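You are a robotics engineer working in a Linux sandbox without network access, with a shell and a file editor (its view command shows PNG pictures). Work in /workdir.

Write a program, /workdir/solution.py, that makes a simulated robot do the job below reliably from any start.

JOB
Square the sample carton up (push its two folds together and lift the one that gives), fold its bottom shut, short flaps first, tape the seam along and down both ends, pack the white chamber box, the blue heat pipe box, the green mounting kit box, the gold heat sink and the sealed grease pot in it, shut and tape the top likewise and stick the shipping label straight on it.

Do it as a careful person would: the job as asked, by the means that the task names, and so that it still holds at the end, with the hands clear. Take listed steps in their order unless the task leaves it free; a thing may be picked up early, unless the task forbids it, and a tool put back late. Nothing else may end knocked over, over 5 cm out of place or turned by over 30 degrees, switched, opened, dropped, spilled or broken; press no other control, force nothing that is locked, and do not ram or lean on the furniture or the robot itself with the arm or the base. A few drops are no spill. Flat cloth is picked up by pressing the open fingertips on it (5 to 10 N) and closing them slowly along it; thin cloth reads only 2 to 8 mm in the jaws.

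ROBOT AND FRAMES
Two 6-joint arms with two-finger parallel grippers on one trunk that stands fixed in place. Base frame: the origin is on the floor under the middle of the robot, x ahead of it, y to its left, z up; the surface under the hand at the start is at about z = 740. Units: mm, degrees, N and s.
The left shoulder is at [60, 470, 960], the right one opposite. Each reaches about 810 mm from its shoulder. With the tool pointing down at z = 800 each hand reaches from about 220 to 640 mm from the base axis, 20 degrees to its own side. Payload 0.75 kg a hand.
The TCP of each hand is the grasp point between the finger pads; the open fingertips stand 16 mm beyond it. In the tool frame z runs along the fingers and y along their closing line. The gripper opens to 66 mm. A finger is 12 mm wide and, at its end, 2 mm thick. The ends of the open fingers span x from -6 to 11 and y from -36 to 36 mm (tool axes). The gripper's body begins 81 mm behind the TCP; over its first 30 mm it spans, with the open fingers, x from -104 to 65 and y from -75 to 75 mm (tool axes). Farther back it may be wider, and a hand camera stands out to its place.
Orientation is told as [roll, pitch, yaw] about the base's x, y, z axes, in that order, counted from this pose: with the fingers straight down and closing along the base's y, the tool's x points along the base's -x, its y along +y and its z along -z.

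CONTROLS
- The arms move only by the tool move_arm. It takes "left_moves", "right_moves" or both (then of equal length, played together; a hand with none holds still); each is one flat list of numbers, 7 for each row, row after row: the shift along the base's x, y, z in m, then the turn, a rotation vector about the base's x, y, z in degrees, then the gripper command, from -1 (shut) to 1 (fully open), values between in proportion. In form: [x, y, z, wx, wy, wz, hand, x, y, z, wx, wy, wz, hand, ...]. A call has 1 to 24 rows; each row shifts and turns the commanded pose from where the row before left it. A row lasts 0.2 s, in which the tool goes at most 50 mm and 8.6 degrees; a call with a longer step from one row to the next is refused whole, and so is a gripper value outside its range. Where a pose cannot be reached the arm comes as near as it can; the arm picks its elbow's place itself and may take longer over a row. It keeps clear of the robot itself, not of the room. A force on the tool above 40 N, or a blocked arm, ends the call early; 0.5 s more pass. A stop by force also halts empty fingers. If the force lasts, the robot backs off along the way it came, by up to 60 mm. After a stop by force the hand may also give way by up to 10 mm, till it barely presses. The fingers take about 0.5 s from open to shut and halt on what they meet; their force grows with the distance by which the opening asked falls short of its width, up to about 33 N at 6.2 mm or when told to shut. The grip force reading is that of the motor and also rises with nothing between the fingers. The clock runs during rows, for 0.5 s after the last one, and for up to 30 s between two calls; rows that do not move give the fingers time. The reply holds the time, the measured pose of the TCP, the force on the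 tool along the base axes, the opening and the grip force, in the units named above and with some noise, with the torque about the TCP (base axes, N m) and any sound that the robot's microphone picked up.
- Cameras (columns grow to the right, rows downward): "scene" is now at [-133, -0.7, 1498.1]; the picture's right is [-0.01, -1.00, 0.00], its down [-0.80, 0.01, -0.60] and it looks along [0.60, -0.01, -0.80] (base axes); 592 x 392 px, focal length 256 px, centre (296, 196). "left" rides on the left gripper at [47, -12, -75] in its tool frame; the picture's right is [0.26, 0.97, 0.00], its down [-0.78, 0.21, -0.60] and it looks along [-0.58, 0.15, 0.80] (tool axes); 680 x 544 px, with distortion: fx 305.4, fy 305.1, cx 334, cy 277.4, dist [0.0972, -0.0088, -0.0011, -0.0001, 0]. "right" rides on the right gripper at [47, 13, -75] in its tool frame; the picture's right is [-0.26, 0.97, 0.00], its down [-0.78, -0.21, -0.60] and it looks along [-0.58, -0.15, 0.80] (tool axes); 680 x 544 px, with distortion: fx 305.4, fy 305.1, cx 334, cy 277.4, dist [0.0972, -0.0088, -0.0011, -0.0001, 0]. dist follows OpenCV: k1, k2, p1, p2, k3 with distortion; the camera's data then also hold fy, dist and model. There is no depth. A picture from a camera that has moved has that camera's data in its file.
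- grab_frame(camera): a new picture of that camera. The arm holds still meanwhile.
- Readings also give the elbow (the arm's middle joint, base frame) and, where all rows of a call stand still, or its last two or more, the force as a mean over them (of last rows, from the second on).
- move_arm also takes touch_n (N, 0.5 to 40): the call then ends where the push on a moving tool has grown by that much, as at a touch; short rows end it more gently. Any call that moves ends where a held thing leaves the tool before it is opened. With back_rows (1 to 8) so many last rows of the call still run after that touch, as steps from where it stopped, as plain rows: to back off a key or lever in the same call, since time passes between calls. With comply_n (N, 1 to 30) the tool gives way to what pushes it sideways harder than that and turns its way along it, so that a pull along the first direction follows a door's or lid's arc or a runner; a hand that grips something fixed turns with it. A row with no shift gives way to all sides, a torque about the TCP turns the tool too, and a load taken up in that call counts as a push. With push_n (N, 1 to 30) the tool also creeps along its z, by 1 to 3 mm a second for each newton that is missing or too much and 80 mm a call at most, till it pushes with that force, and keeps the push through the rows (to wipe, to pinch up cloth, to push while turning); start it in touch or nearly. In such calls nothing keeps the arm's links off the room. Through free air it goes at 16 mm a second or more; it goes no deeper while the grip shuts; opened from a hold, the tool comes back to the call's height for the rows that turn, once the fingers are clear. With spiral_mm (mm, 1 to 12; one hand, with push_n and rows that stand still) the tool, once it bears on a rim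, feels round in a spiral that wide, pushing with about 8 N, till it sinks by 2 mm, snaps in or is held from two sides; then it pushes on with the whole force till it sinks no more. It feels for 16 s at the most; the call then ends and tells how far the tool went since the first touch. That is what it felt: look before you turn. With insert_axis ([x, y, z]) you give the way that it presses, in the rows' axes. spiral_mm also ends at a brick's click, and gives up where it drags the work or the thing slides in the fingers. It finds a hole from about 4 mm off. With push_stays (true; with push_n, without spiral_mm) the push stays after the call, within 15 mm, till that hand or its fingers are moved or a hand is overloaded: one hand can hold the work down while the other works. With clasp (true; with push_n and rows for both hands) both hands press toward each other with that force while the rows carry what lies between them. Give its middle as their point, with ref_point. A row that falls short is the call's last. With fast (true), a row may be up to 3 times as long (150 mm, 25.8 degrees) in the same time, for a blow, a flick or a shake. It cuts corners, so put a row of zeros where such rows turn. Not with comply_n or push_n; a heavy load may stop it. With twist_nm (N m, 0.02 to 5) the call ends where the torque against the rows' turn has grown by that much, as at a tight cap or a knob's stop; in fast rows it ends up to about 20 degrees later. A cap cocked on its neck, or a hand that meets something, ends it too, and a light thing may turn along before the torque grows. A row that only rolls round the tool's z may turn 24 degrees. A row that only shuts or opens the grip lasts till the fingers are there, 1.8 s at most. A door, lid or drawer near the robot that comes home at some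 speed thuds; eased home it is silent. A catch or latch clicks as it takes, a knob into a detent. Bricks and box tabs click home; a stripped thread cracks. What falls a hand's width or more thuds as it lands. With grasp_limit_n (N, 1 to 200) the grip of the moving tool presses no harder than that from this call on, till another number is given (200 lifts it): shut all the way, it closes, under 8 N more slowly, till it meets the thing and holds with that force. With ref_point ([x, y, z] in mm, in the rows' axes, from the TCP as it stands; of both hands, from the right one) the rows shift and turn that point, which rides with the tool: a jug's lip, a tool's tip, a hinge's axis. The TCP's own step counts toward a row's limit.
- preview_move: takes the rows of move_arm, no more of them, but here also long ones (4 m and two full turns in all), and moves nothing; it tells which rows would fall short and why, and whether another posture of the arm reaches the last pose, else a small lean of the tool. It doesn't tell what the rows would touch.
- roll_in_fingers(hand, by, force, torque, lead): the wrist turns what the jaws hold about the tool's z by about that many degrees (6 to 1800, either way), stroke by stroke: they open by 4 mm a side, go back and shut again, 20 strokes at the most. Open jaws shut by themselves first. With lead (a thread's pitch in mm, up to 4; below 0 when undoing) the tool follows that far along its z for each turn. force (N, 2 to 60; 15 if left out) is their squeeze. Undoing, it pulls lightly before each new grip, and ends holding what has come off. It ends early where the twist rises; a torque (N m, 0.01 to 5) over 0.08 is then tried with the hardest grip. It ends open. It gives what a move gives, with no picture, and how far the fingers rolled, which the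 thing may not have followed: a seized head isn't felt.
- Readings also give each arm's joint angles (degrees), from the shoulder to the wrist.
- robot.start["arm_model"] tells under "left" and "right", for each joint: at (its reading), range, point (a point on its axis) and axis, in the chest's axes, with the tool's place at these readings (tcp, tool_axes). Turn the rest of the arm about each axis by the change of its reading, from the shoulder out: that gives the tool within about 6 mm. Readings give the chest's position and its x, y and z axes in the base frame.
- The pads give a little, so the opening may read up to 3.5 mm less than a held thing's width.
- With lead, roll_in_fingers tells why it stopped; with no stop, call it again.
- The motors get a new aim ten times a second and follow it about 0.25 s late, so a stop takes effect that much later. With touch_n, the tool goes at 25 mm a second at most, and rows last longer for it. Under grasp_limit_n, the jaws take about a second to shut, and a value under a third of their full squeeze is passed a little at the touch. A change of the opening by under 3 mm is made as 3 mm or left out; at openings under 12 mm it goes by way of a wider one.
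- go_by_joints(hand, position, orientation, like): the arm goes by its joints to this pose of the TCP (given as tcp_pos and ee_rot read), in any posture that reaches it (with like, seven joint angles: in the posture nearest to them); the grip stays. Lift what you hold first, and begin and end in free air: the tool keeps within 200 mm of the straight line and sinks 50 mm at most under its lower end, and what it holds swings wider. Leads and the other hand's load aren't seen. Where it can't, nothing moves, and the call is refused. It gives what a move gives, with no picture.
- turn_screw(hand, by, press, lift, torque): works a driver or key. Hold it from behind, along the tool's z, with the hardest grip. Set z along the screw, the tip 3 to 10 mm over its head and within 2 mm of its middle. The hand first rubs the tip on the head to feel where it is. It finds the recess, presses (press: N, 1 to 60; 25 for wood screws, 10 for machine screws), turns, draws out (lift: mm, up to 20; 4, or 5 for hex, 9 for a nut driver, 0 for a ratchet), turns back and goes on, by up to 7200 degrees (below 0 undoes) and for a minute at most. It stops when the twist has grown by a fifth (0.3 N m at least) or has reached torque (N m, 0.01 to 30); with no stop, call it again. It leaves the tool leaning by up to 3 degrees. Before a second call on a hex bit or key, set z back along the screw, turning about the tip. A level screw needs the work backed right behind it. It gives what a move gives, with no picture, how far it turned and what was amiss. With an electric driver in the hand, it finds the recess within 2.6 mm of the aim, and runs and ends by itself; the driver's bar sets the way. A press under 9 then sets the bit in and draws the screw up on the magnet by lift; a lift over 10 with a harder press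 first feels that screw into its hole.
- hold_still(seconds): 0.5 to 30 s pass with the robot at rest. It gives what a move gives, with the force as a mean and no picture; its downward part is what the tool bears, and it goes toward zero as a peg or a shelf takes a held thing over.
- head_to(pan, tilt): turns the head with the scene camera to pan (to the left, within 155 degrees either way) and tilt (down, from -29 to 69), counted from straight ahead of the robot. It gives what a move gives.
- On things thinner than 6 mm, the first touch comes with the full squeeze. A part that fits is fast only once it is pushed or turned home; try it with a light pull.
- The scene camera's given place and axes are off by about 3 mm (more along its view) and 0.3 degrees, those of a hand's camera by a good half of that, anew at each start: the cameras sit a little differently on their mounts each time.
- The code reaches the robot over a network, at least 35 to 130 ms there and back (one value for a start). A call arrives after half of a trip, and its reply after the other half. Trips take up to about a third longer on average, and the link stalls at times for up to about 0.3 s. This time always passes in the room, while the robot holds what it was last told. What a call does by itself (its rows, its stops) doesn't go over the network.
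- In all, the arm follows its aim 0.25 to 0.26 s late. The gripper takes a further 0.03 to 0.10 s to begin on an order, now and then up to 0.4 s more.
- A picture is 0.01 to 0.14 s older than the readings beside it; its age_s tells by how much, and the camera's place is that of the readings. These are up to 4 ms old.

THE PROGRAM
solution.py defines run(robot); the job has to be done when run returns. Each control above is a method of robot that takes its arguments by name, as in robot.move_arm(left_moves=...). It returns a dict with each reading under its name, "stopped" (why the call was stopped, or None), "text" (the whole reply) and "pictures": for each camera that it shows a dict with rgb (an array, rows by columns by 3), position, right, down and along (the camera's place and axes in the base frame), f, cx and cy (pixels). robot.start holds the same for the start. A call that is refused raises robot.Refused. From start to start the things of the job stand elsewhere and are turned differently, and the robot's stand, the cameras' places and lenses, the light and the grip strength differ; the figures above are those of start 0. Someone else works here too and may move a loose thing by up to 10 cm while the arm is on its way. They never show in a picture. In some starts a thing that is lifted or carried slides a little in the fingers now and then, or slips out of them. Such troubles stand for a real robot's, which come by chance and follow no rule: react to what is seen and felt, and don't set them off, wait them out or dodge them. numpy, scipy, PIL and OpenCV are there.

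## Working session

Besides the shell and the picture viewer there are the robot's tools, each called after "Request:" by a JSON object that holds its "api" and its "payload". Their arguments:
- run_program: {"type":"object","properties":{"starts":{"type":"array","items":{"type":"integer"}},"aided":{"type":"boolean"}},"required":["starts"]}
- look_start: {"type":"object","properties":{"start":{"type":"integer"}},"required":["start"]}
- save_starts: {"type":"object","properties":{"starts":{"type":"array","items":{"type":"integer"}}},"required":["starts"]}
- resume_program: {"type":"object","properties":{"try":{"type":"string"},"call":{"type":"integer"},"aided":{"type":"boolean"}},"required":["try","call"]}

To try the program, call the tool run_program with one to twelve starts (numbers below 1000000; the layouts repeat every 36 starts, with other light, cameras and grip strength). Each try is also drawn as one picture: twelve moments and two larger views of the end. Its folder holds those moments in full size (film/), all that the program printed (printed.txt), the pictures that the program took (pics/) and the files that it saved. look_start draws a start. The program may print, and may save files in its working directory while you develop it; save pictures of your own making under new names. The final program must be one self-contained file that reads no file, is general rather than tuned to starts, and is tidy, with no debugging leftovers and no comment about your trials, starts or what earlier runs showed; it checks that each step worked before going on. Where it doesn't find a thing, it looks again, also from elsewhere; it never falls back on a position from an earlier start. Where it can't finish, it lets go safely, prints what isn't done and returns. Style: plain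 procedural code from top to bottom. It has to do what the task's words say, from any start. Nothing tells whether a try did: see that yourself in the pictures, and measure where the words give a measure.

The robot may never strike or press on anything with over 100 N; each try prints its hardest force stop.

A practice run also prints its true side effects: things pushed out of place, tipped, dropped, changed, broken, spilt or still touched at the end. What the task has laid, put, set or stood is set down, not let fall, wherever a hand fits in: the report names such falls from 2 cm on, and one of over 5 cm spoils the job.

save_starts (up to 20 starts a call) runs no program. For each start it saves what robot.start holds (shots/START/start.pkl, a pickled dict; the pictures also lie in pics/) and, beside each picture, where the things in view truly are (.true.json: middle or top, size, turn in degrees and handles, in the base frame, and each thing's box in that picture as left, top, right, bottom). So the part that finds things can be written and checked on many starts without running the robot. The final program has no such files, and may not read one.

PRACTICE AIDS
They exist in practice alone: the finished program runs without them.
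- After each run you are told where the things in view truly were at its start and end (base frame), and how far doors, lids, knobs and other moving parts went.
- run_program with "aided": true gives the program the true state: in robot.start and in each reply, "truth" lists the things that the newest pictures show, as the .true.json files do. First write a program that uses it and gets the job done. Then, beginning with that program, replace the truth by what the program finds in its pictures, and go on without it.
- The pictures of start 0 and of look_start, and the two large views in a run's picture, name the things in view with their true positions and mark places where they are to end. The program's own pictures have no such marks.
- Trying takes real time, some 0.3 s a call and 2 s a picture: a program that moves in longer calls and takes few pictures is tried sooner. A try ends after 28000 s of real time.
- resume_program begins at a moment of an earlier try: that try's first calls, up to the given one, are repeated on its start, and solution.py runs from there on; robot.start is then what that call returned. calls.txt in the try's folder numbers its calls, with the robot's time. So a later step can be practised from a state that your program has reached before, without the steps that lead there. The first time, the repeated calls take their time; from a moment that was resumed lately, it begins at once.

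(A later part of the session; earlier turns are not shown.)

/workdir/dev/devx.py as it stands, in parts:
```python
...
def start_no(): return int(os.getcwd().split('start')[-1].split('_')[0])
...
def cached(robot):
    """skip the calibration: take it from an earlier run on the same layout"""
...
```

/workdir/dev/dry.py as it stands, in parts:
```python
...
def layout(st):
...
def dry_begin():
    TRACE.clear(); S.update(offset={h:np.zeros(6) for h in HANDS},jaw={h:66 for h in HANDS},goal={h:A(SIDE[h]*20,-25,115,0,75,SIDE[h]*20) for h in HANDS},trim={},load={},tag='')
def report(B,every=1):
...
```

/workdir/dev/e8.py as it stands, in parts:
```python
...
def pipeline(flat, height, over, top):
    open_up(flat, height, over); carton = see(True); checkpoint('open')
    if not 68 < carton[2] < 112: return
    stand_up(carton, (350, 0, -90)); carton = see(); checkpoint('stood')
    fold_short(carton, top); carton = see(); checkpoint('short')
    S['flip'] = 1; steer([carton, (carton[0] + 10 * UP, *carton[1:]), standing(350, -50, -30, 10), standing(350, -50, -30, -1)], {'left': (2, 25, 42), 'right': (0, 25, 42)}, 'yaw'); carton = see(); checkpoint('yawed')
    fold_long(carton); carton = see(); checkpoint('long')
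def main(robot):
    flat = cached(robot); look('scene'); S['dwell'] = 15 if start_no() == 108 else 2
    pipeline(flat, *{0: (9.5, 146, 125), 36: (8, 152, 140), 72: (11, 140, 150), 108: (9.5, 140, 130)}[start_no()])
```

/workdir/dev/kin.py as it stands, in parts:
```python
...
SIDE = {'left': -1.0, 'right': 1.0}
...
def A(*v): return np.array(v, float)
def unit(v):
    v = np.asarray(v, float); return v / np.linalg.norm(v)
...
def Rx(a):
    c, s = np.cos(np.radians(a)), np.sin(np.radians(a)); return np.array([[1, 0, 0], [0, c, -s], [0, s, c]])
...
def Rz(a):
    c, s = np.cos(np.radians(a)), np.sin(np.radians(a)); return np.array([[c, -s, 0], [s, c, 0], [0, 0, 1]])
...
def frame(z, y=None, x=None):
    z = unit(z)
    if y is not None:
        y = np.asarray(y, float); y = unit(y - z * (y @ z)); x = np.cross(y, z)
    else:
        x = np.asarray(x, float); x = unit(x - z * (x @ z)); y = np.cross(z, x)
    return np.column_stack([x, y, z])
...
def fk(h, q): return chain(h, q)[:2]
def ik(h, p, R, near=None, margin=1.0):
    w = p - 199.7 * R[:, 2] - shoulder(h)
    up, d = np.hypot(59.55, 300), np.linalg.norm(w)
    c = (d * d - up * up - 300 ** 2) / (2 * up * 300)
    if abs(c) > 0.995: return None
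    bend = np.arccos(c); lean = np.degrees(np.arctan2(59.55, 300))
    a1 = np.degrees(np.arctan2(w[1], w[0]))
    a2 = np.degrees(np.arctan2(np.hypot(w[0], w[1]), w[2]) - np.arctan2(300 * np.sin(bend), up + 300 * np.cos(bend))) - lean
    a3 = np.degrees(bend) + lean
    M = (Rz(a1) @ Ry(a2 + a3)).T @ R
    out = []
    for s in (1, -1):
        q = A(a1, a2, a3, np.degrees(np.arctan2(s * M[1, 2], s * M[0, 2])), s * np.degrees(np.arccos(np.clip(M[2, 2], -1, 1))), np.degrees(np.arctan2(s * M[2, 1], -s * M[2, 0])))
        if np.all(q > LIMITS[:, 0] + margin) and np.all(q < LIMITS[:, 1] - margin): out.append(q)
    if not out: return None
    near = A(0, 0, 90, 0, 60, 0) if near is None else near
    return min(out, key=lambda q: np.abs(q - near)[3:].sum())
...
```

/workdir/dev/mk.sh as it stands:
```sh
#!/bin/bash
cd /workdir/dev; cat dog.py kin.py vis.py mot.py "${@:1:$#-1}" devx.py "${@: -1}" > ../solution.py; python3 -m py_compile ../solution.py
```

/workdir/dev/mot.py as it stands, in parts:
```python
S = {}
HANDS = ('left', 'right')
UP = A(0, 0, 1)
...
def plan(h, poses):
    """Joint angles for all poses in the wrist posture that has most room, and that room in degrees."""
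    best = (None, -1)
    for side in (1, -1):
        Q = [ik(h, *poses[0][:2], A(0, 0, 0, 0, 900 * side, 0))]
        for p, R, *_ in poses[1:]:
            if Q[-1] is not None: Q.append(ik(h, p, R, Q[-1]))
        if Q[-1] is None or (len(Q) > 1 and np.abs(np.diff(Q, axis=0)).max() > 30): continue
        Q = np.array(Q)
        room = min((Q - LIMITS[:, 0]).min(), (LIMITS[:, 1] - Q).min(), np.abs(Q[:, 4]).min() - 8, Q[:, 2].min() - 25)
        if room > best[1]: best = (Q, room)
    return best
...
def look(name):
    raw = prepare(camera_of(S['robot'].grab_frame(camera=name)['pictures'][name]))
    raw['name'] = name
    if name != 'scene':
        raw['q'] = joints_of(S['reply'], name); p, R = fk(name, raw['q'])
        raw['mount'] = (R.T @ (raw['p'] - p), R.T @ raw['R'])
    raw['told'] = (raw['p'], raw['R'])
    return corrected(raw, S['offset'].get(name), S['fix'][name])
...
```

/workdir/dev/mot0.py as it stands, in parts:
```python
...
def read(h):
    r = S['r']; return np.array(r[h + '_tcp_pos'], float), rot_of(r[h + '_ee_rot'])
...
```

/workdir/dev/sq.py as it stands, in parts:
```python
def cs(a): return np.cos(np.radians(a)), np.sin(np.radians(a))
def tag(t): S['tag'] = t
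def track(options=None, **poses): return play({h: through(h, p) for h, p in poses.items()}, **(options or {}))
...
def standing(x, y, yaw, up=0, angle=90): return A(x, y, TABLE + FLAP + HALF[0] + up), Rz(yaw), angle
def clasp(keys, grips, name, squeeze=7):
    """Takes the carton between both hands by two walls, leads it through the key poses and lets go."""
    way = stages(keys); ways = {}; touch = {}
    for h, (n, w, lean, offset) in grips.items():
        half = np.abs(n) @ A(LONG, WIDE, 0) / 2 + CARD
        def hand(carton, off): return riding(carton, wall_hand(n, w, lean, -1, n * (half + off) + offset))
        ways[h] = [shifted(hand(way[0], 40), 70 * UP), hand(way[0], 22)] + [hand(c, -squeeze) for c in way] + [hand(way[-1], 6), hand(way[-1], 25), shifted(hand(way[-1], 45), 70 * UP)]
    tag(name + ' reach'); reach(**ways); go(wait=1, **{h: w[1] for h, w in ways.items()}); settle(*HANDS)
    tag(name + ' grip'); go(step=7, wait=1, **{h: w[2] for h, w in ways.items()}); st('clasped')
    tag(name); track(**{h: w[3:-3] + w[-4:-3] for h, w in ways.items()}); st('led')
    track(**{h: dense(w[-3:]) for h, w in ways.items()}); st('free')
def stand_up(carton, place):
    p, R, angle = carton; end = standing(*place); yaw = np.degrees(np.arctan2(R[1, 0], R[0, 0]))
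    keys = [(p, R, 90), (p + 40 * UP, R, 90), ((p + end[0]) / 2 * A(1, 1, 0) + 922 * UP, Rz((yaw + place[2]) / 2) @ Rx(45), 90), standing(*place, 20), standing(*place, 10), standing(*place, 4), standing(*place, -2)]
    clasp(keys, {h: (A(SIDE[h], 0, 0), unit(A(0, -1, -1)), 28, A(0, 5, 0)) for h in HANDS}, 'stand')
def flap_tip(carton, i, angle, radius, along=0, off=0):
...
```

```bash
cd /workdir/runs/010_start108; cat log.txt | cut -c1-260 | tail -32; cat /workdir/dev/e7.py
```

```text
[15] clasp ang [61.3 118.7 None] C [415 -10 763] -64 10 fl [0 None 0.3 0.1] l [3 6 -1] [-14 21 10] r [12 -13 0] [6 -14 4]
[16] CHECKPOINT clasp 010_start108 16
[19] turned ang [69.8 110.2 None] C [290 -64 886] -57 88 fl [0 -0 None 0.1] l [0 2 -2] [-6 8 6] r [9 -4 3] [-6 -6 5]
[20] set ang [57.8 122.2 None] C [288 -50 876] -53 90 fl [-0 0 None 0.1] l [3 1 0] [-5 4 6] r [3 1 1] [-7 -1 5]
[23] free ang [57.8 122.2 57.8] C [288 -50 876] -53 90 fl [-0 0 None 0.1] l [1 0 3] [5 -5 -10] r [2 0 0] [-8 0 5]
[23] CHECKPOINT free 010_start108 23
[24] TEXT left hand out of reach approached as far as the arm can: row 9 (row 9: joint 4 at its end (1 is at the shoulder); short by 4 mm and 4 degrees)
[25] before ang [57.8 122.2 57.8] C [288 -50 876] -53 90 fl [-0 0 0.3 0.1] l [0 0 0] [3 -6 -8] r [0 0 0] [8 1 -6]
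[26] TEXT left hand out of reach approached as far as the arm can: row 1 (row 1: joint 4 at its end (1 is at the shoulder); short by 6 mm and 6 degrees)
[26] short 90 ang [57.8 122.2 57.8] C [288 -50 876] -53 90 fl [-0 0 0.3 0.1] l [0 0 0] [4 -3 -8] r [0 0 0] [8 1 -7]
[27] TEXT left hand out of reach approached as far as the arm can: row 1 (row 1: joint 4 at its end (1 is at the shoulder); short by 8 mm and 7 degrees)
[28] released ang [57.8 122.2 57.8] C [288 -50 876] -53 90 fl [-0 0 0.3 0.1] l [0 0 0] [2 -3 -7] r [0 0 0] [8 2 -6]
[29] TEXT left hand out of reach approached as far as the arm can: row 1 (row 1: joint 4 at its end (1 is at the shoulder); short by 7 mm and 6 degrees)
[29] short 120 ang [57.8 122.2 57.8] C [288 -50 876] -53 90 fl [-0 0 0.3 0.1] l [0 0 0] [-1 0 -8] r [0 0 0] [9 1 -5]
[30] TEXT left hand out of reach approached as far as the arm can: row 1 (row 1: joint 4 at its end (1 is at the shoulder); short by 8 mm and 8 degrees)
[31] released ang [57.8 122.2 57.8] C [288 -50 876] -53 90 fl [-0 0 0.3 0.1] l [0 0 0] [-1 0 -8] r [0 0 0] [8 2 -5]
[32] TEXT left hand out of reach approached as far as the arm can: row 1 (row 1: joint 4 at its end (1 is at the shoulder); short by 7 mm and 6 degrees)
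[32] short 150 ang [57.8 122.2 57.8] C [288 -50 876] -53 90 fl [-0 0 0.3 0.1] l [0 0 0] [-1 3 -8] r [0 0 0] [1 -1 -7]
[33] TEXT left hand out of reach approached as far as the arm can: row 1 (row 1: joint 4 at its end (1 is at the shoulder); short by 7 mm and 8 degrees)
[34] released ang [57.8 122.2 57.8] C [288 -50 876] -53 90 fl [-0 0 0.3 0.1] l [0 0 0] [-3 2 -7] r [0 1 0] [7 2 -5]
[36] TEXT left hand out of reach approached as far as the arm can: row 1 (row 1: joint 4 at its end (1 is at the shoulder); short by 9 mm and 6 degrees) | right hand out of reach approached as far as the arm can: row 1 (row 1: joint 6 at its end (1 is at the s
[37] TEXT left hand out of reach approached as far as the arm can: row 1 (row 1: joint 4 at its end (1 is at the shoulder); short by 15 mm and 6 degrees) | right hand out of reach approached as far as the arm can: row 1 (row 1: joint 6 at its end (1 is at the 
[38] long before ang [57.8 122.2 57.8] C [288 -50 876] -53 90 fl [-0 0 0.3 0.1] l [0 0 0] [1 1 -7] r [0 0 0] [-8 -3 -1]
[39] TEXT left hand out of reach approached as far as the arm can: row 1 (row 1: joint 4 at its end (1 is at the shoulder); short by 11 mm and 7 degrees) | right hand out of reach approached as far as the arm can: row 1 (row 1: joint 6 at its end (1 is at the 
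[40] long 90 ang [57.8 122.2 57.8] C [288 -50 876] -53 90 fl [-0 0 0.3 0.1] l [0 0 0] [0 2 -8] r [0 0 0] [-6 -2 0]
[41] TEXT left hand out of reach approached as far as the arm can: row 1 (row 1: joint 4 at its end (1 is at the shoulder); short by 10 mm and 6 degrees) | right hand out of reach approached as far as the arm can: row 1 (row 1: joint 6 at its end (1 is at the 
[42] released ang [57.8 122.2 57.8] C [288 -50 876] -53 90 fl [-0 0 0.3 0.1] l [0 0 0] [-2 2 -6] r [0 0 0] [1 -2 4]
[43] TEXT left hand out of reach approached as far as the arm can: row 1 (row 1: joint 4 at its end (1 is at the shoulder); short by 11 mm and 7 degrees) | right hand out of reach approached as far as the arm can: row 1 (row 1: joint 6 at its end (1 is at the 
[44] long 110 ang [57.8 122.2 57.8] C [288 -50 876] -53 90 fl [-0 0 0.3 0.1] l [0 0 0] [-1 3 -6] r [0 0 0] [0 0 4]
[45] TEXT left hand out of reach approached as far as the arm can: row 1 (row 1: joint 4 at its end (1 is at the shoulder); short by 10 mm and 6 degrees) | right hand out of reach approached as far as the arm can: row 1 (row 1: joint 6 at its end (1 is at the 
[46] released ang [57.8 122.2 57.8] C [288 -50 876] -53 90 fl [-0 0 0.3 0.1] l [0 0 0] [-4 4 -4] r [0 0 1] [-1 -1 3]
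[47] later ang [57.8 122.2 57.8] C [288 -50 876] -53 90 fl [-0 0 0.3 0.1] l [0 -1 2] [-2 1 -2] r [0 0 -1] [-1 -2 3]
WATCH = 900
def st(tag): 
    T = S['truth']; c = T.get('sample carton', {})
    brief(f"{tag} ang {now('left wall', 'back wall', 'right wall')} C {c.get('centre')} {c.get('yaw')} {c.get('tilt')} fl {now(*[w + ' bottom flap' for w in ('left', 'right', 'front', 'back')])}", *HANDS)
def flaps_test(mid, e):
    a = np.cross(UP, e)
    def tool(s, tip, tilt, jaw=0, lean=0):
        R = rv(lean * e) @ frame(-s * e * cs(tilt)[1] - UP * cs(tilt)[0], x=s * e - UP * 0.1); return tip - R @ A(0, 0, 16), R, jaw
    def short(s, t, off=0, r=62):
        n = s * e; c, si = cs(t)
        return tool(s, mid + 120 * n + s * 30 * a + 184 * UP + r * (UP * c - n * si) + (2 + off) * (n * c + UP * si), np.interp(t, (0, 90, 150), (50, 28, 10)))
    def longf(s, t, off=0, r=62):
        n = s * a; c, si = cs(t)
        return tool(s, mid + 85 * n + s * 60 * e + 188 * UP + r * (UP * c - n * si) + (4 + off) * (n * c + UP * si), 45, 0, 8)
    both = lambda f, T, off=0: track(left=[f(-1, t, off) for t in T], right=[f(1, t, off) for t in T])
    go(left=short(-1, 0, 30), right=short(1, 0, 30)); look('scene'); st('before'); last = 0
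    for top in (90, 120, 150):
        both(short, list(np.arange(last, top, 10)) + [top] * 2); st(f'short {top}')
        both(short, list(np.arange(top, 10, -10))); look('scene'); st('released'); last = 20
    up = lambda p: (p[0] * A(1, 1, 0) + 1035 * UP, p[1], 0)
    go(left=up(goal('left')), right=up(goal('right'))); go(left=up(longf(-1, 0, 30)), right=up(longf(1, 0, 30))); go(left=longf(-1, 0, 30), right=longf(1, 0, 30)); look('scene'); st('long before'); last = 0
    for top in (90, 110):
        both(longf, list(np.arange(last, top, 10)) + [top] * 2); look('scene'); st(f'long {top}')
        both(longf, list(np.arange(top, 10, -10))); look('scene'); st('released'); last = 20
    S['reply'] = S['robot'].hold_still(seconds=5); st('later')
def gun_test(flat, phi, press, way):
    e = Rz(flat[2]) @ A(1, 0, 0); a = np.cross(UP, e); c = A(flat[0], flat[1], TABLE)
    look('scene'); g = S['truth']['red tape gun']
    G = Rz(g['yaw']); grip = A(*g['centre']) + G @ A(-38, -17, 0) + A(-4, 2, 0); grip[2] = 767
    R = G @ Ry(-36) @ DOWN; RL = frame(-UP * cs(40)[0] + e * cs(40)[1], x=-e); hold = c - 190 * e + 110 * a
    swing(wait=1, right=(grip + 80 * UP, R, 50), left=(hold + 60 * UP, RL, 0)); settle(*HANDS)
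    go(step=20, wait=1, right=(grip, R, 50), left=(hold + 12 * UP, RL, 0)); jaws(right=0, wait=4)
    def inhand(tag):
        g = S['truth']['red tape gun']; p, R = pose('right'); v = R.T @ (A(*g['centre']) - g['handles'][0])
        piv = np.degrees(np.arctan2(v[2], -v[0])); G = np.column_stack([A(-1, 0, 0), A(0, 1, 0), A(0, 0, -1)]) @ Ry(piv)
        log(tag, 'pivot', piv, 'side', v[1], 'centre', (R.T @ (A(*g['centre']) - p)).round(), 'w', width('right'), 'err', (p - goal('right')[0]).round(), rvof(R @ goal('right')[1].T).round(1), force('right').round()); return G, R.T @ (A(*g['centre']) - p - A(4, -2, 0))
    S['load']['right'] = (R.T @ G @ A(55, 15, 0), 0.35)
    go(step=12, wait=3, right=(grip + 150 * UP, R, 0)); Gt, ct = inhand('lifted')
    def gun(s, z, phi):
        d = a; Gn = np.column_stack([-UP, d, np.cross(-UP, d)]) @ Rz(-phi); R = Gn @ Gt.T
        return (c - 120 * e - 30 * a if way else c + 80 * e - 20 * a) + s * d + (12 + 12 + z) * UP - Gn @ A(141, -52, 0) - R @ ct, R, 0
    swing(wait=2, right=gun(60, 50, phi)); Gt, ct = inhand('hang'); settle('right')
    go(step=8, wait=3, right=gun(60, -press, phi)); inhand('press'); look('left')
    for s in (10, -40, -90):
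        go(step=10, wait=1, right=gun(s, -press, phi)); inhand('roll'); look('left')
    for p in ((0, 15) if way else (15, 32, 40)):
        if ik('right', *gun(-90, -10, p)[:2]) is None: p -= 10; break
        go(step=12, wait=1, right=gun(-90, -10, p)); inhand('cut'); look('left')
    go(step=10, wait=1, right=gun(-100, 70, p)); inhand('away'); look('left'); look('scene'); log(list(S['truth']))
def main(robot):
    flat = cached(robot); n = start_no()
    if n == 36: return gun_test(flat, -5, 28, 0)
    if n == 72: return gun_test(flat, -35, 24, 1)
    look('scene'); middle, e = square(flat, (-1, 1)); look('scene'); checkpoint('clasp')
    place = (350, -50); stand(middle, e, place); look('scene')
    go(step=10, wait=2, **{h: (goal(h)[0] + SIDE[h] * 35 * e, goal(h)[1]) for h in HANDS}); look('scene'); st('free'); checkpoint('free')
    flaps_test(A(*place, TABLE), e)
```

```bash
cd /workdir; python3 - <<'E'
import cv2,numpy as np
ims=[]
for f in ['06_43s','07_50s','08_52s']:
    im=cv2.imread(f'runs/012_start108/film/{f}.png'); print(im.shape)
    ims.append(cv2.resize(im[60:290,130:470],None,fx=2.4,fy=2.4,interpolation=cv2.INTER_CUBIC))
cv2.imwrite('v/a.png',np.hstack(ims[:2]))
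E
```

```text
(400, 640, 3)
(400, 640, 3)
(400, 640, 3)
```

View /workdir/v/a.png

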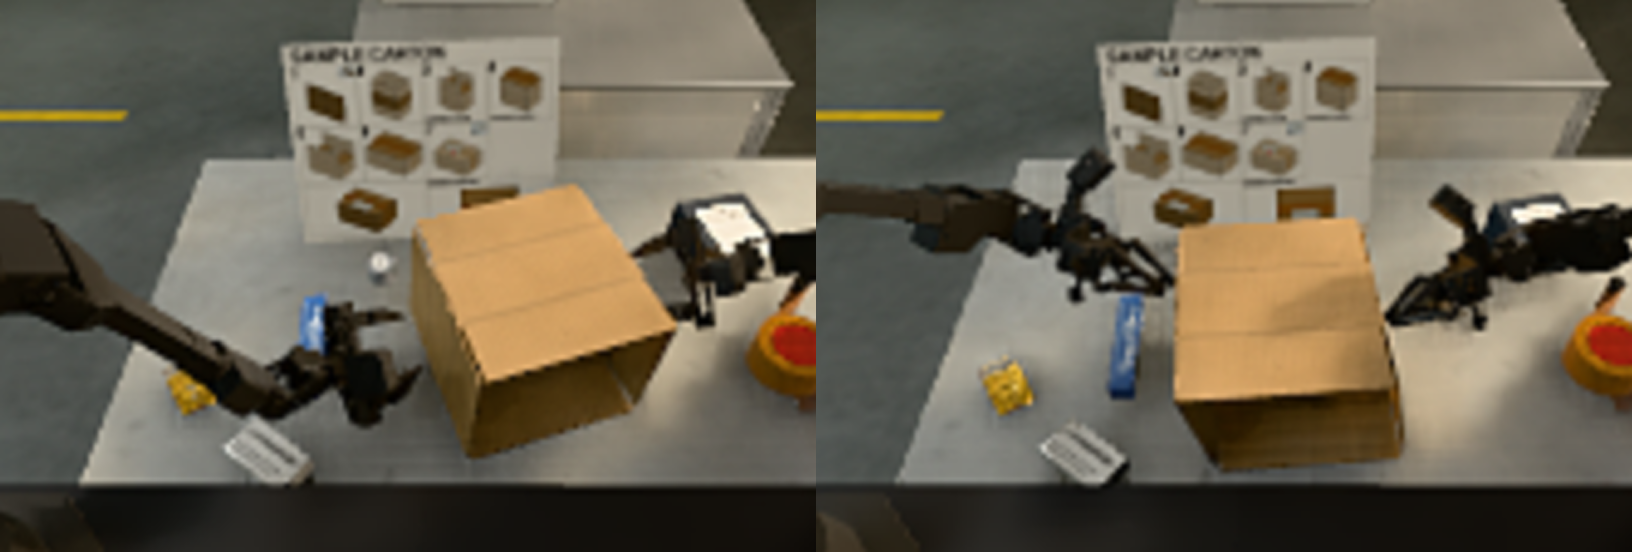

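```bash
cd /workdir/dev; cat dv.py; cat t.py; cat > t.py <<'E'
exec(open('/workdir/dev/dry.py').read()); exec(open('/workdir/dev/sq.py').read())
np.set_printoptions(suppress=True,linewidth=200,precision=0)
for c,yaw in (((400,-40,865),-90),((400,-40,865),-70),((350,0,880),-90),((350,-50,880),-60),((380,-60,880),-50),((420,-60,865),-110)):
  print(c,yaw)
  e=Rz(yaw)@A(1,0,0); a=np.cross(UP,e)
  for h in HANDS:
    o=[]
    for roll in (-90,-45,0,45,90):
        cam=UP*cs(roll)[0]+a*cs(roll)[1]; R=frame(-SIDE[h]*e,x=-cam); q=ik(h,A(*c)+SIDE[h]*e*140,R,A(0,0,0,0,900,0))
        o.append(None if q is None else q.round().astype(int).tolist() if roll==0 else int(q[5]))
    print('  ',h,o)
E
python3 t.py
```

```text
import json,glob,re,sys
for f in ('kin','vis'): exec(open(f'/workdir/dev/{f}.py').read())
def load(f):
    j=json.load(open(f[:-4]+'.json')); j['rgb']=cv2.imread(f)[:,:,::-1]; return prepare(camera_of(j))
def truth(st):
    T={}
    for c in ('scene','left','right'):
        for t in json.load(open(f'/workdir/shots/{st%36}/pics/000_{c}.true.json'))['things']: T[t['name']]=t
    return T
def draw(cam,boards,sc=1,reach=3):
    im=cv2.resize(cam['rgb'][:,:,::-1],None,fx=sc,fy=sc)
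    m,uv,n=outline(cam,boards,edge_marks(boards,8))
    if len(m):
        ok,s=find_edges(cam,uv,n,reach)
        for u,o in zip(uv,ok): cv2.circle(im,tuple(np.round((u+0.5)*sc-0.5).astype(int)),1,(0,255,0) if o else (0,0,255),-1)
    return im
def sheet(name,ims,cols):
    ims=list(ims); h=max(i.shape[0] for i in ims); w=max(i.shape[1] for i in ims)
    ims=[cv2.copyMakeBorder(i,0,h-i.shape[0],0,w-i.shape[1],0) for i in ims]
    while len(ims)%cols: ims.append(ims[0]*0)
    cv2.imwrite(f'/workdir/v/{name}.png',np.vstack([np.hstack(ims[i:i+cols]) for i in range(0,len(ims),cols)]))
np.set_printoptions(suppress=True,linewidth=200,precision=2)
exec(open('/workdir/dev/mot.py').read())
def log(*a): print(*a)
def calls(run): return pickle.load(open(f'/workdir/runs/{run}/calls.pkl','rb'))
def run_cams(run, fixed=True):
    """cameras of a run in order, as look() gave them: (call index, cam)"""
    fs=[f for f in sorted(glob.glob(f'/workdir/runs/{run}/pics/*.png')) if not f.split('/')[-1].startswith('000')]
    C=calls(run); out=[]; last=None
    n=sum(c[0]=='grab_frame' for c in C); fs=fs[len(fs)-n:]
    for i,(name,kw,r,st) in enumerate(C):
        if name!='grab_frame': last=r; continue
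        f=fs[len(out)]; h=kw['camera']; assert h in f.split('/')[-1]
        raw=load(f); raw['name']=h; raw['file']=f; raw['truth']={t['name']:t for t in r.get('truth',[])}; raw['reply']=last; raw['state']=st
        if h!='scene' and last is not None:
            raw['q']=joints_of(last,h); p,R=fk(h,raw['q']); raw['mount']=(R.T@(raw['p']-p),R.T@raw['R'])
        raw['told']=(raw['p'],raw['R'])
        out.append(corrected(raw,st['offset'].get(h),st['fix'][h]) if fixed and (h=='scene' or last is not None) else raw)
    return out
exec(open('/workdir/dev/dry.py').read()); exec(open('/workdir/dev/sq.py').read()); exec(open('/workdir/dev/e8.py').read())
def st(t): pass
def checkpoint(n): pass
for flat,B in (layout(0),(A(420,15,-90),FIXED)):
  dry_begin(); e=Rz(flat[2])@A(1,0,0); t=90
  seq=iter([(A(flat[0],flat[1],743+85*cs(t)[1])+e*(-85+85*cs(t)[0]),Rz(flat[2])@Rx(90),t),standing(350,0,-90),standing(350,0,-90),standing(350,-50,-30),None])
  def see(l=False): return next(seq)
  try: pipeline(flat,10,122,125)
  except Trouble as x: print(x)
  report(B,2)
(400, -40, 865) -90
   left [-113, 21, [-27, 44, 111, 66, -79, -23], 111, 66]
   right [110, 155, [15, 42, 117, 104, 85, -160], -114, -69]
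(400, -40, 865) -70
   left [-95, 39, [-40, 38, 130, 30, -80, -6], -50, 84]
   right [130, -4, [14, 53, 87, 85, 94, -140], -94, -49]
(350, 0, 880) -90
   left [-106, 28, [-24, 37, 126, 67, -83, -16], 118, 73]
   right [106, -28, [24, 37, 126, -67, -83, 16], -118, -73]
(350, -50, 880) -60
   left [90, 45, [-62, 34, 139, -2, -82, 0], -44, -89]
   right [132, -2, [15, 52, 85, 79, 100, -138], -92, -47]
(380, -60, 880) -50
   left [-85, 49, [-69, 35, 132, -20, -78, 4], -40, 94]
   right [147, -167, [16, 66, 54, 77, 111, -122], -77, -32]
(420, -60, 865) -110
   left [-140, -5, [-24, 60, 69, -92, 87, 130], 84, 39]
   right [94, -40, [20, 37, 137, -50, -86, 5], -130, -85]
```

```bash
cd /workdir/dev; python3 - <<'E'
import re
s=open('kin.py').read()
s=s.replace("def ik(h, p, R, near=None, margin=1.0):","def ik(h, p, R, near=None, margin=1.0, sides=(1, -1)):").replace("for s in (1, -1):\n        q = A(a1","for s in sides:\n        q = A(a1")
open('kin.py','w').write(s)
s=open('mot.py').read()
s=s.replace("Q = [ik(h, *poses[0][:2], A(0, 0, 0, 0, 900 * side, 0))]","Q = [ik(h, *poses[0][:2], sides=[side])]").replace("if room > best[1]: best = (Q, room)","if room > best[1] and best[1] < 3: best = (Q, room)")
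open('mot.py','w').write(s)
s=open('sq.py').read()
s=s.replace("clasp(keys, {h: (A(SIDE[h], 0, 0), unit(A(0, -1, -1)), 28, A(0, 5, 0)) for h in HANDS}, 'stand')","clasp(keys, {h: (A(SIDE[h], 0, 0), A(0, -0.9, 0.436), 6, A(0, 35, 0)) for h in HANDS}, 'stand', S.get('squeeze', 14))")
s=s.replace("    tag(name); track(**{h: w[3:-3] + w[-4:-3] for h, w in ways.items()}); st('led')","    tag(name); track(**{h: w[3:7] for h, w in ways.items()}); st('lifted'); track(**{h: w[7:-3] + w[-4:-3] for h, w in ways.items()}); st('led')")
open('sq.py','w').write(s)
s=open('e8.py').read()
s=s.replace("checkpoint('stood')\n","checkpoint('stood')\n    if S['truth']['sample carton']['tilt'] < 80: return\n")
s=s[:s.index('def main')]+'''def main(robot):
    flat = cached(robot); look('scene'); S['dwell'] = 15; S['squeeze'] = {0: 12, 36: 15, 72: 18, 108: 15}[start_no()]
    pipeline(flat, *{0: (9, 138, 110), 36: (9, 138, 125), 72: (9, 138, 140), 108: (9, 138, 132)}[start_no()])
'''
open('e8.py','w').write(s)
E
cat > t.py <<'E'
exec(open('/workdir/dev/dry.py').read()); exec(open('/workdir/dev/sq.py').read()); exec(open('/workdir/dev/e8.py').read())
def st(t): pass
def checkpoint(n): pass
for flat,B in (layout(0),):
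  dry_begin(); e=Rz(flat[2])@A(1,0,0); t=90; S['truth']={'sample carton':{'tilt':90}}
  seq=iter([(A(421,-82,829),Rz(flat[2])@Rx(90),t),standing(350,0,-90),standing(350,0,-90),standing(350,-50,-30),None])
  def see(l=False): return next(seq)
  try: pipeline(flat,10,138,125)
  except Trouble as x: print(x)
  report(B,2)
E
python3 t.py
```

```text
over       n15 | l q[-50 32 105 -15 27 34] |q5|>27 dq5 blue 60 | r q[9 37 95 30 56 -28] |q5|>56 dq5 feeder 9 gap 320
down       n13 | l q[-51 36 101 -14 27 33] |q5|>25 dq1 blue 44 | r q[13 38 96 32 52 -26] |q5|>52 dq1 feeder 7 gap 270
lift       n19 | l q[-46 34 120 -129 23 151] |q5|>13 dq17 blue 13 | r q[25 26 92 45 64 -14] |q5|>52 dq2 feeder 14 gap 206
bend       n29 | l q[-30 -15 139 -57 33 84] |q5|>22 dq19 blue 16 | r q[24 20 84 41 75 -4] |q5|>59 dq5 platform 156 gap 214
stand reach n17 | l q[-39 37 123 -141 69 142] |q5|>33 dq7 blue 43 | r q[6 52 84 75 96 -111] |q5|>75 dq8 feeder 18 gap 296
stand grip n7 | l q[-42 39 116 -143 64 140] |q5|>64 dq1 blue 44 | r q[10 51 86 78 93 -112] |q5|>93 dq1 feeder 18 gap 224
stand      n27 | l q[-14 29 120 -99 88 33] |q5|>60 dq8 blue 26 | r q[14 29 120 99 88 -33] |q5|>84 dq5 feeder 41 gap 224
short reach n15 | l q[-28 -3 112 -57 57 90] |q5|>57 dq4 blue 111 | r q[28 -3 112 57 57 -90] |q5|>57 dq4 feeder 119 gap 294
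short      n23 | l q[-34 0 106 -40 56 74] |q5|>39 dq6 platform 162 | r q[34 0 106 40 56 -74] |q5|>39 dq6 platform 162 gap 105
yaw reach  n6 | l q[-39 25 65 -35 65 59] |q5|>56 dq8 platform 169 | r q[56 2 98 31 47 -49] |q5|>47 dq5 platform 184 gap 101
yaw grip   n8 | l q[-40 27 72 -38 57 64] |q5|>57 dq2 platform 167 | r q[57 6 104 36 39 -55] |q5|>39 dq2 platform 183 gap 91
yaw        n19 | l q[-62 12 87 28 48 -45] |q5|>33 dq15 platform 167 | r q[35 22 71 39 104 -111] |q5|>39 dq10 platform 170 gap 91
long reach n1 | l q[-58 8 91 29 44 -43] |q5|>44 dq5 platform 182 | r q[32 16 79 40 105 -114] |q5|>104 dq8 platform 176 gap 143
long       n22 | l q[-67 16 85 36 46 -55] |q5|>34 dq4 platform 135 | r q[36 32 60 42 105 -109] |q5|>95 dq6 platform 154 gap 16
```

```bash
cd /workdir/dev; ./mk.sh sq.py e8.py
```

```text
(no output)
```

Request:
{"api": "run_program", "payload": {"starts": [0,36,72,108], "aided": true}}

```text
start 0: the program ran to its end; ended at 45 s after 24 calls; force stops 0; side effects: none; picture: runs/013_start0/film.png
truly, at the start (base frame, mm): sample carton middle [404.0, -34.0, 742.0], turned -72.0 degrees; white chamber box middle [250.0, 243.0, 754.0], turned -126.0 degrees; sample carton inside top [362.0, -47.0, 828.0], turned -72.0 degrees; blue heat pipe box middle [433.0, 216.0, 753.0], turned -177.0 degrees; green mounting kit box middle [607.0, -48.0, 755.0], turned -88.0 degrees; gold heat sink middle [363.0, 372.0, 755.0], turned -146.0 degrees; sealed grease pot middle [579.0, 124.0, 757.0], turned -157.0 degrees; shipping label middle [605.0, -424.0, 815.0], turned -77.0 degrees; sample carton front bottom flap middle [315.0, -62.0, 742.0], turned to 0.0 degrees (shut 90.0, open 0.0); sample carton back bottom flap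 middle [367.0, -224.0, 752.0], turned to 0.0 degrees (shut 90.0, open 0.0); sample carton left bottom flap middle [308.0, -28.0, 749.0], turned to 0.0 degrees (shut 90.0, open 0.0); sample carton back wall middle [456.0, -195.0, 752.0], turned to 178.0 degrees (shut 90.0, open 0.0); sample carton left wall middle [394.0, 0.0, 749.0], turned to 2.0 degrees (shut 90.0, open 0.0); sample carton front top flap middle [494.0, -5.0, 742.0], turned to 0.0 degrees (shut 90.0, open 0.0); sample carton left top flap middle [479.0, 27.0, 749.0], turned to 0.0 degrees (shut 90.0, open 0.0); sample carton back top flap middle [546.0, -167.0, 752.0], turned to 0.0 degrees (shut 90.0, open 0.0)
truly, at the end (base frame, mm): sample carton middle [415.0, 80.0, 742.0], turned -87.0 degrees; white chamber box middle [250.0, 243.0, 754.0], turned -126.0 degrees; sample carton inside top [370.0, 78.0, 828.0], turned -87.0 degrees; blue heat pipe box middle [434.0, 221.0, 753.0], turned -176.0 degrees; green mounting kit box middle [608.0, -47.0, 755.0], turned -87.0 degrees; gold heat sink middle [363.0, 372.0, 755.0], turned -146.0 degrees; sealed grease pot middle [579.0, 124.0, 757.0], turned -157.0 degrees; shipping label middle [605.0, -424.0, 815.0], turned -77.0 degrees; sample carton back wall middle [422.0, -66.0, 832.0], turned to 149.4 degrees (shut 90.0, open 0.0); sample carton left wall middle [413.0, 128.0, 789.0], turned to 30.6 degrees (shut 90.0, open 0.0); sample carton back bottom flap middle [329.0, -71.0, 832.0], turned to 0.0 degrees (shut 90.0, open 0.0); sample carton right wall middle [425.0, -114.0, 785.0], turned to 30.6 degrees (shut 90.0, open 0.0); sample carton right bottom flap middle [335.0, -118.0, 785.0], turned to -0.0 degrees (shut 90.0, open 0.0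); sample carton left bottom flap middle [323.0, 123.0, 789.0], turned to 0.0 degrees (shut 90.0, open 0.0); sample carton left top flap middle [502.0, 132.0, 788.0], turned to 0.5 degrees (shut 90.0, open 0.0); sample carton back top flap middle [516.0, -61.0, 832.0], turned to 0.0 degrees (shut 90.0, open 0.0)
truly, parts that move: sample carton front bottom flap turns from 90 (shut) to 0 (open) degrees: 0 at the start, 0 to 0.2 on the way, 0.2 at the end; sample carton back bottom flap turns from 90 (shut) to 0 (open) degrees: 0 at the start, 0 to 0 on the way, 0 at the end; sample carton left bottom flap turns from 90 (shut) to 0 (open) degrees: 0 at the start, 0 to 0 on the way, 0 at the end; sample carton back wall turns from 90 (shut) to 0 (open) degrees: 178 at the start, 45 to 178 on the way, 149.4 at the end; sample carton left wall turns from 90 (shut) to 0 (open) degrees: 2 at the start, 2 to 135 on the way, 30.6 at the end; sample carton front top flap turns from 90 (shut) to 0 (open) degrees: 0 at the start, 0 to 0.5 on the way, 0.5 at the end; sample carton left top flap turns from 90 (shut) to 0 (open) degrees: 0 at the start, 0 to 0.5 on the way, 0.5 at the end; sample carton back top flap turns from 90 (shut) to 0 (open) degrees: 0 at the start, 0 to 0 on the way, 0 at the end

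start 36: the program ran to its end; ended at 44 s after 24 calls; force stops 0; side effects: none; picture: runs/013_start36/film.png
truly, at the start (base frame, mm): sample carton middle [404.0, -34.0, 742.0], turned -72.0 degrees; white chamber box middle [250.0, 243.0, 754.0], turned -126.0 degrees; sample carton inside top [362.0, -47.0, 828.0], turned -72.0 degrees; blue heat pipe box middle [433.0, 216.0, 753.0], turned -177.0 degrees; green mounting kit box middle [607.0, -48.0, 755.0], turned -88.0 degrees; gold heat sink middle [363.0, 372.0, 755.0], turned -146.0 degrees; sealed grease pot middle [579.0, 124.0, 757.0], turned -157.0 degrees; shipping label middle [605.0, -424.0, 815.0], turned -77.0 degrees; sample carton back bottom flap middle [367.0, -224.0, 752.0], turned to 0.0 degrees (shut 90.0, open 0.0); sample carton front bottom flap middle [315.0, -62.0, 742.0], turned to 0.0 degrees (shut 90.0, open 0.0); sample carton left bottom flap middle [308.0, -28.0, 749.0], turned to 0.0 degrees (shut 90.0, open 0.0); sample carton left wall middle [394.0, 0.0, 749.0], turned to 2.0 degrees (shut 90.0, open 0.0); sample carton back wall middle [456.0, -195.0, 752.0], turned to 178.0 degrees (shut 90.0, open 0.0); sample carton left top flap middle [479.0, 27.0, 749.0], turned to 0.0 degrees (shut 90.0, open 0.0); sample carton front top flap middle [494.0, -5.0, 742.0], turned to 0.0 degrees (shut 90.0, open 0.0); sample carton back top flap middle [546.0, -167.0, 752.0], turned to 0.0 degrees (shut 90.0, open 0.0)
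truly, at the end (base frame, mm): sample carton middle [410.0, 87.0, 742.0], turned -83.0 degrees; white chamber box middle [250.0, 243.0, 754.0], turned -126.0 degrees; sample carton inside top [366.0, 81.0, 828.0], turned -83.0 degrees; blue heat pipe box middle [432.0, 232.0, 753.0], turned -171.0 degrees; gold heat sink middle [363.0, 372.0, 755.0], turned -146.0 degrees; sealed grease pot middle [579.0, 124.0, 757.0], turned -157.0 degrees; shipping label middle [605.0, -424.0, 815.0], turned -77.0 degrees; sample carton left wall middle [404.0, 134.0, 789.0], turned to 30.8 degrees (shut 90.0, open 0.0); sample carton back bottom flap middle [334.0, -69.0, 833.0], turned to 0.0 degrees (shut 90.0, open 0.0); sample carton back wall middle [427.0, -58.0, 833.0], turned to 149.2 degrees (shut 90.0, open 0.0); sample carton right bottom flap middle [344.0, -116.0, 786.0], turned to 0.1 degrees (shut 90.0, open 0.0); sample carton right wall middle [433.0, -106.0, 786.0], turned to 30.8 degrees (shut 90.0, open 0.0); sample carton left bottom flap middle [315.0, 124.0, 789.0], turned to 0.0 degrees (shut 90.0, open 0.0); sample carton left top flap middle [494.0, 145.0, 788.0], turned to 0.7 degrees (shut 90.0, open 0.0); sample carton back top flap middle [521.0, -47.0, 833.0], turned to 0.0 degrees (shut 90.0, open 0.0); sample carton right top flap middle [522.0, -95.0, 786.0], turned to -0.0 degrees (shut 90.0, open 0.0)
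truly, parts that move: sample carton back bottom flap turns from 90 (shut) to 0 (open) degrees: 0 at the start, 0 to 0 on the way, 0 at the end; sample carton front bottom flap turns from 90 (shut) to 0 (open) degrees: 0 at the start, 0 to 0.1 on the way, 0.1 at the end; sample carton left bottom flap turns from 90 (shut) to 0 (open) degrees: 0 at the start, 0 to 0 on the way, 0 at the end; sample carton left wall turns from 90 (shut) to 0 (open) degrees: 2 at the start, 2 to 135 on the way, 30.8 at the end; sample carton back wall turns from 90 (shut) to 0 (open) degrees: 178 at the start, 45 to 178 on the way, 149.2 at the end; sample carton left top flap turns from 90 (shut) to 0 (open) degrees: 0 at the start, 0 to 1.1 on the way, 0.7 at the end; sample carton front top flap turns from 90 (shut) to 0 (open) degrees: 0 at the start, 0 to 0.5 on the way, 0.4 at the end; sample carton back top flap turns from 90 (shut) to 0 (open) degrees: 0 at the start, 0 to 0 on the way, 0 at the end

start 72: the program ran to its end; ended at 45 s after 24 calls; force stops 0; side effects: none; picture: runs/013_start72/film.png
truly, at the start (base frame, mm): sample carton middle [404.0, -34.0, 742.0], turned -72.0 degrees; white chamber box middle [250.0, 243.0, 754.0], turned -126.0 degrees; sample carton inside top [362.0, -47.0, 828.0], turned -72.0 degrees; blue heat pipe box middle [433.0, 216.0, 753.0], turned -177.0 degrees; green mounting kit box middle [607.0, -48.0, 755.0], turned -88.0 degrees; gold heat sink middle [363.0, 373.0, 755.0], turned -146.0 degrees; sealed grease pot middle [579.0, 125.0, 757.0], turned -157.0 degrees; shipping label middle [605.0, -424.0, 815.0], turned -77.0 degrees; sample carton left wall middle [394.0, 0.0, 749.0], turned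 to 2.0 degrees (shut 90.0, open 0.0); sample carton left bottom flap middle [308.0, -28.0, 749.0], turned to 0.0 degrees (shut 90.0, open 0.0); sample carton left top flap middle [479.0, 27.0, 749.0], turned to 0.0 degrees (shut 90.0, open 0.0); sample carton front bottom flap middle [315.0, -62.0, 742.0], turned to 0.0 degrees (shut 90.0, open 0.0); sample carton front top flap middle [494.0, -5.0, 742.0], turned to 0.0 degrees (shut 90.0, open 0.0); sample carton back bottom flap middle [367.0, -224.0, 752.0], turned to 0.0 degrees (shut 90.0, open 0.0); sample carton back wall middle [456.0, -195.0, 752.0], turned to 178.0 degrees (shut 90.0, open 0.0); sample carton back top flap middle [546.0, -167.0, 752.0], turned to 0.0 degrees (shut 90.0, open 0.0)
truly, at the end (base frame, mm): sample carton middle [405.0, 90.0, 742.0], turned -85.0 degrees; white chamber box middle [250.0, 243.0, 754.0], turned -126.0 degrees; sample carton inside top [360.0, 85.0, 828.0], turned -85.0 degrees; blue heat pipe box middle [431.0, 232.0, 753.0], turned -176.0 degrees; green mounting kit box middle [610.0, -44.0, 755.0], turned -86.0 degrees; gold heat sink middle [363.0, 373.0, 755.0], turned -146.0 degrees; sealed grease pot middle [579.0, 125.0, 757.0], turned -157.0 degrees; shipping label middle [605.0, -424.0, 815.0], turned -77.0 degrees; sample carton left wall middle [400.0, 137.0, 788.0], turned to 30.0 degrees (shut 90.0, open 0.0); sample carton back wall middle [419.0, -57.0, 831.0], turned to 150.0 degrees (shut 90.0, open 0.0); sample carton back bottom flap middle [325.0, -66.0, 831.0], turned to 0.0 degrees (shut 90.0, open 0.0); sample carton right wall middle [423.0, -104.0, 785.0], turned to 30.0 degrees (shut 90.0, open 0.0); sample carton right bottom flap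 middle [334.0, -113.0, 784.0], turned to -0.0 degrees (shut 90.0, open 0.0); sample carton left bottom flap middle [311.0, 128.0, 788.0], turned to 0.0 degrees (shut 90.0, open 0.0); sample carton left top flap middle [490.0, 145.0, 787.0], turned to 0.7 degrees (shut 90.0, open 0.0); sample carton back top flap middle [512.0, -48.0, 831.0], turned to 0.0 degrees (shut 90.0, open 0.0)
truly, parts that move: sample carton left wall turns from 90 (shut) to 0 (open) degrees: 2 at the start, 2 to 135 on the way, 30 at the end; sample carton left bottom flap turns from 90 (shut) to 0 (open) degrees: 0 at the start, 0 to 0 on the way, 0 at the end; sample carton left top flap turns from 90 (shut) to 0 (open) degrees: 0 at the start, 0 to 0.7 on the way, 0.7 at the end; sample carton front bottom flap turns from 90 (shut) to 0 (open) degrees: 0 at the start, 0 to 0.1 on the way, 0.1 at the end; sample carton front top flap turns from 90 (shut) to 0 (open) degrees: 0 at the start, 0 to 0.2 on the way, 0.2 at the end; sample carton back bottom flap turns from 90 (shut) to 0 (open) degrees: 0 at the start, 0 to 0 on the way, 0 at the end; sample carton back wall turns from 90 (shut) to 0 (open) degrees: 178 at the start, 45 to 178 on the way, 150 at the end; sample carton back top flap turns from 90 (shut) to 0 (open) degrees: 0 at the start, 0 to 0 on the way, 0 at the end

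start 108: the program ran to its end; ended at 44 s after 24 calls; force stops 0; side effects: none; picture: runs/013_start108/film.png
truly, at the start (base frame, mm): sample carton middle [404.0, -34.0, 742.0], turned -72.0 degrees; white chamber box middle [250.0, 243.0, 754.0], turned -126.0 degrees; sample carton inside top [362.0, -47.0, 828.0], turned -72.0 degrees; blue heat pipe box middle [433.0, 216.0, 753.0], turned -177.0 degrees; green mounting kit box middle [607.0, -48.0, 755.0], turned -88.0 degrees; gold heat sink middle [363.0, 372.0, 755.0], turned -146.0 degrees; sealed grease pot middle [579.0, 124.0, 757.0], turned -157.0 degrees; shipping label middle [605.0, -424.0, 815.0], turned -77.0 degrees; sample carton back bottom flap middle [367.0, -224.0, 752.0], turned to 0.0 degrees (shut 90.0, open 0.0); sample carton front bottom flap middle [315.0, -62.0, 742.0], turned to 0.0 degrees (shut 90.0, open 0.0); sample carton left bottom flap middle [308.0, -28.0, 749.0], turned to 0.0 degrees (shut 90.0, open 0.0); sample carton back wall middle [456.0, -195.0, 752.0], turned to 178.0 degrees (shut 90.0, open 0.0); sample carton left wall middle [394.0, 0.0, 749.0], turned to 2.0 degrees (shut 90.0, open 0.0); sample carton back top flap middle [546.0, -167.0, 752.0], turned to 0.0 degrees (shut 90.0, open 0.0); sample carton front top flap middle [494.0, -5.0, 742.0], turned to 0.0 degrees (shut 90.0, open 0.0); sample carton left top flap middle [479.0, 27.0, 749.0], turned to 0.0 degrees (shut 90.0, open 0.0)
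truly, at the end (base frame, mm): sample carton middle [413.0, 86.0, 742.0], turned -84.0 degrees; white chamber box middle [250.0, 243.0, 754.0], turned -126.0 degrees; sample carton inside top [369.0, 81.0, 828.0], turned -84.0 degrees; blue heat pipe box middle [431.0, 234.0, 753.0], turned -169.0 degrees; gold heat sink middle [363.0, 372.0, 755.0], turned -146.0 degrees; sealed grease pot middle [579.0, 124.0, 757.0], turned -157.0 degrees; shipping label middle [605.0, -424.0, 815.0], turned -77.0 degrees; sample carton left wall middle [408.0, 134.0, 788.0], turned to 30.4 degrees (shut 90.0, open 0.0); sample carton back bottom flap middle [336.0, -70.0, 832.0], turned to 0.0 degrees (shut 90.0, open 0.0); sample carton back wall middle [429.0, -60.0, 832.0], turned to 149.6 degrees (shut 90.0, open 0.0); sample carton right bottom flap middle [345.0, -117.0, 785.0], turned to 0.0 degrees (shut 90.0, open 0.0); sample carton right wall middle [435.0, -107.0, 785.0], turned to 30.4 degrees (shut 90.0, open 0.0); sample carton left bottom flap middle [319.0, 124.0, 788.0], turned to 0.0 degrees (shut 90.0, open 0.0); sample carton left top flap middle [497.0, 143.0, 788.0], turned to 0.9 degrees (shut 90.0, open 0.0); sample carton back top flap middle [523.0, -49.0, 832.0], turned to 0.0 degrees (shut 90.0, open 0.0); sample carton right top flap middle [524.0, -97.0, 785.0], turned to -0.0 degrees (shut 90.0, open 0.0)
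truly, parts that move: sample carton back bottom flap turns from 90 (shut) to 0 (open) degrees: 0 at the start, 0 to 0 on the way, 0 at the end; sample carton front bottom flap turns from 90 (shut) to 0 (open) degrees: 0 at the start, 0 to 0.2 on the way, 0.2 at the end; sample carton left bottom flap turns from 90 (shut) to 0 (open) degrees: 0 at the start, 0 to 0 on the way, 0 at the end; sample carton back wall turns from 90 (shut) to 0 (open) degrees: 178 at the start, 45 to 178 on the way, 149.6 at the end; sample carton left wall turns from 90 (shut) to 0 (open) degrees: 2 at the start, 2 to 135 on the way, 30.4 at the end; sample carton back top flap turns from 90 (shut) to 0 (open) degrees: 0 at the start, 0 to 0 on the way, 0 at the end; sample carton front top flap turns from 90 (shut) to 0 (open) degrees: 0 at the start, 0 to 0.2 on the way, 0.2 at the end; sample carton left top flap turns from 90 (shut) to 0 (open) degrees: 0 at the start, 0 to 1.1 on the way, 0.9 at the end
```

```bash
cd /workdir/runs/013_start108; cut -c1-220 log.txt; cut -c1-60 calls.txt | tail -12 | tr '\n' ';'
```

```text
[8] table 2 ang 2 C [404 -34 742] -72 0  l [0 -1 2] [-7 11 10] r [1 -2 7] [-23 -8 21]
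[9] level ang 2 C [404 -34 742] -72 0  l [0 -1 2] [-9 12 12] r [-2 0 -1] [10 1 -7]
[10] touch ang 2 C [405 -30 742] -72 0  l [1 7 1] [-14 25 16] r [6 -12 0] [13 -8 -4]
[11] 12 ang 11.2 C [406 -30 742] -72 0  l [1 7 1] [-13 22 16] r [7 -13 0] [2 -10 -6]
[12] 24 ang 21.1 C [406 -30 742] -72 0  l [1 7 1] [-13 22 15] r [7 -12 1] [2 -9 -4]
[13] 88 ang 88 C [407 -29 745] -71 2  l [1 3 -3] [2 -3 2] r [6 3 23] [-8 -8 19]
[14] left off ang 86.8 C [407 -29 742] -71 0  l [1 -1 0] [7 -5 -1] r [6 5 24] [-8 -8 19]
[15] over ang 135 C [414 -46 742] -71 0  l [0 2 -1] [5 -6 -1] r [7 0 17] [-6 -11 14]
[17] see ang 87.3 C [414 -71 742] -71 0  l [0 2 -1] [5 -3 -2] r [1 -1 0] [1 2 -5]
[17] CHECKPOINT open 013_start108 17
[20] clasped ang 30.3 C [385 61 743] -67 0  l [-1 0 -1] [-5 6 4] r [0 -1 0] [12 -1 -8]
[21] lifted ang 37.8 C [385 61 742] -67 0  l [-1 1 0] [4 -5 -6] r [-2 0 -2] [11 1 -6]
[22] led ang 22.3 C [411 87 745] -83 2  l [0 1 0] [-7 2 6] r [0 0 0] [-6 -3 6]
[23] free ang 30.3 C [413 86 742] -84 0  l [0 0 0] [8 -2 -5] r [-1 -1 -3] [7 2 -8]
[24] see ang 30.3 C [413 86 742] -84 0  l [0 0 0] [8 -2 -5] r [-1 -1 -3] [7 2 -8]
[24] CHECKPOINT stood 013_start108 24
13 19.2 s move_arm;14 21.2 s move_arm;15 26.6 s move_arm;16 29.4 s move_arm;17 29.6 s grab_frame;18 33.0 s move_arm;19 34.2 s move_arm;20 36.2 s move_arm;21 37.7 s move_arm;22 41.9 s move_arm;23 43.5 s move_arm;24 43.6 s grab_frame;
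```

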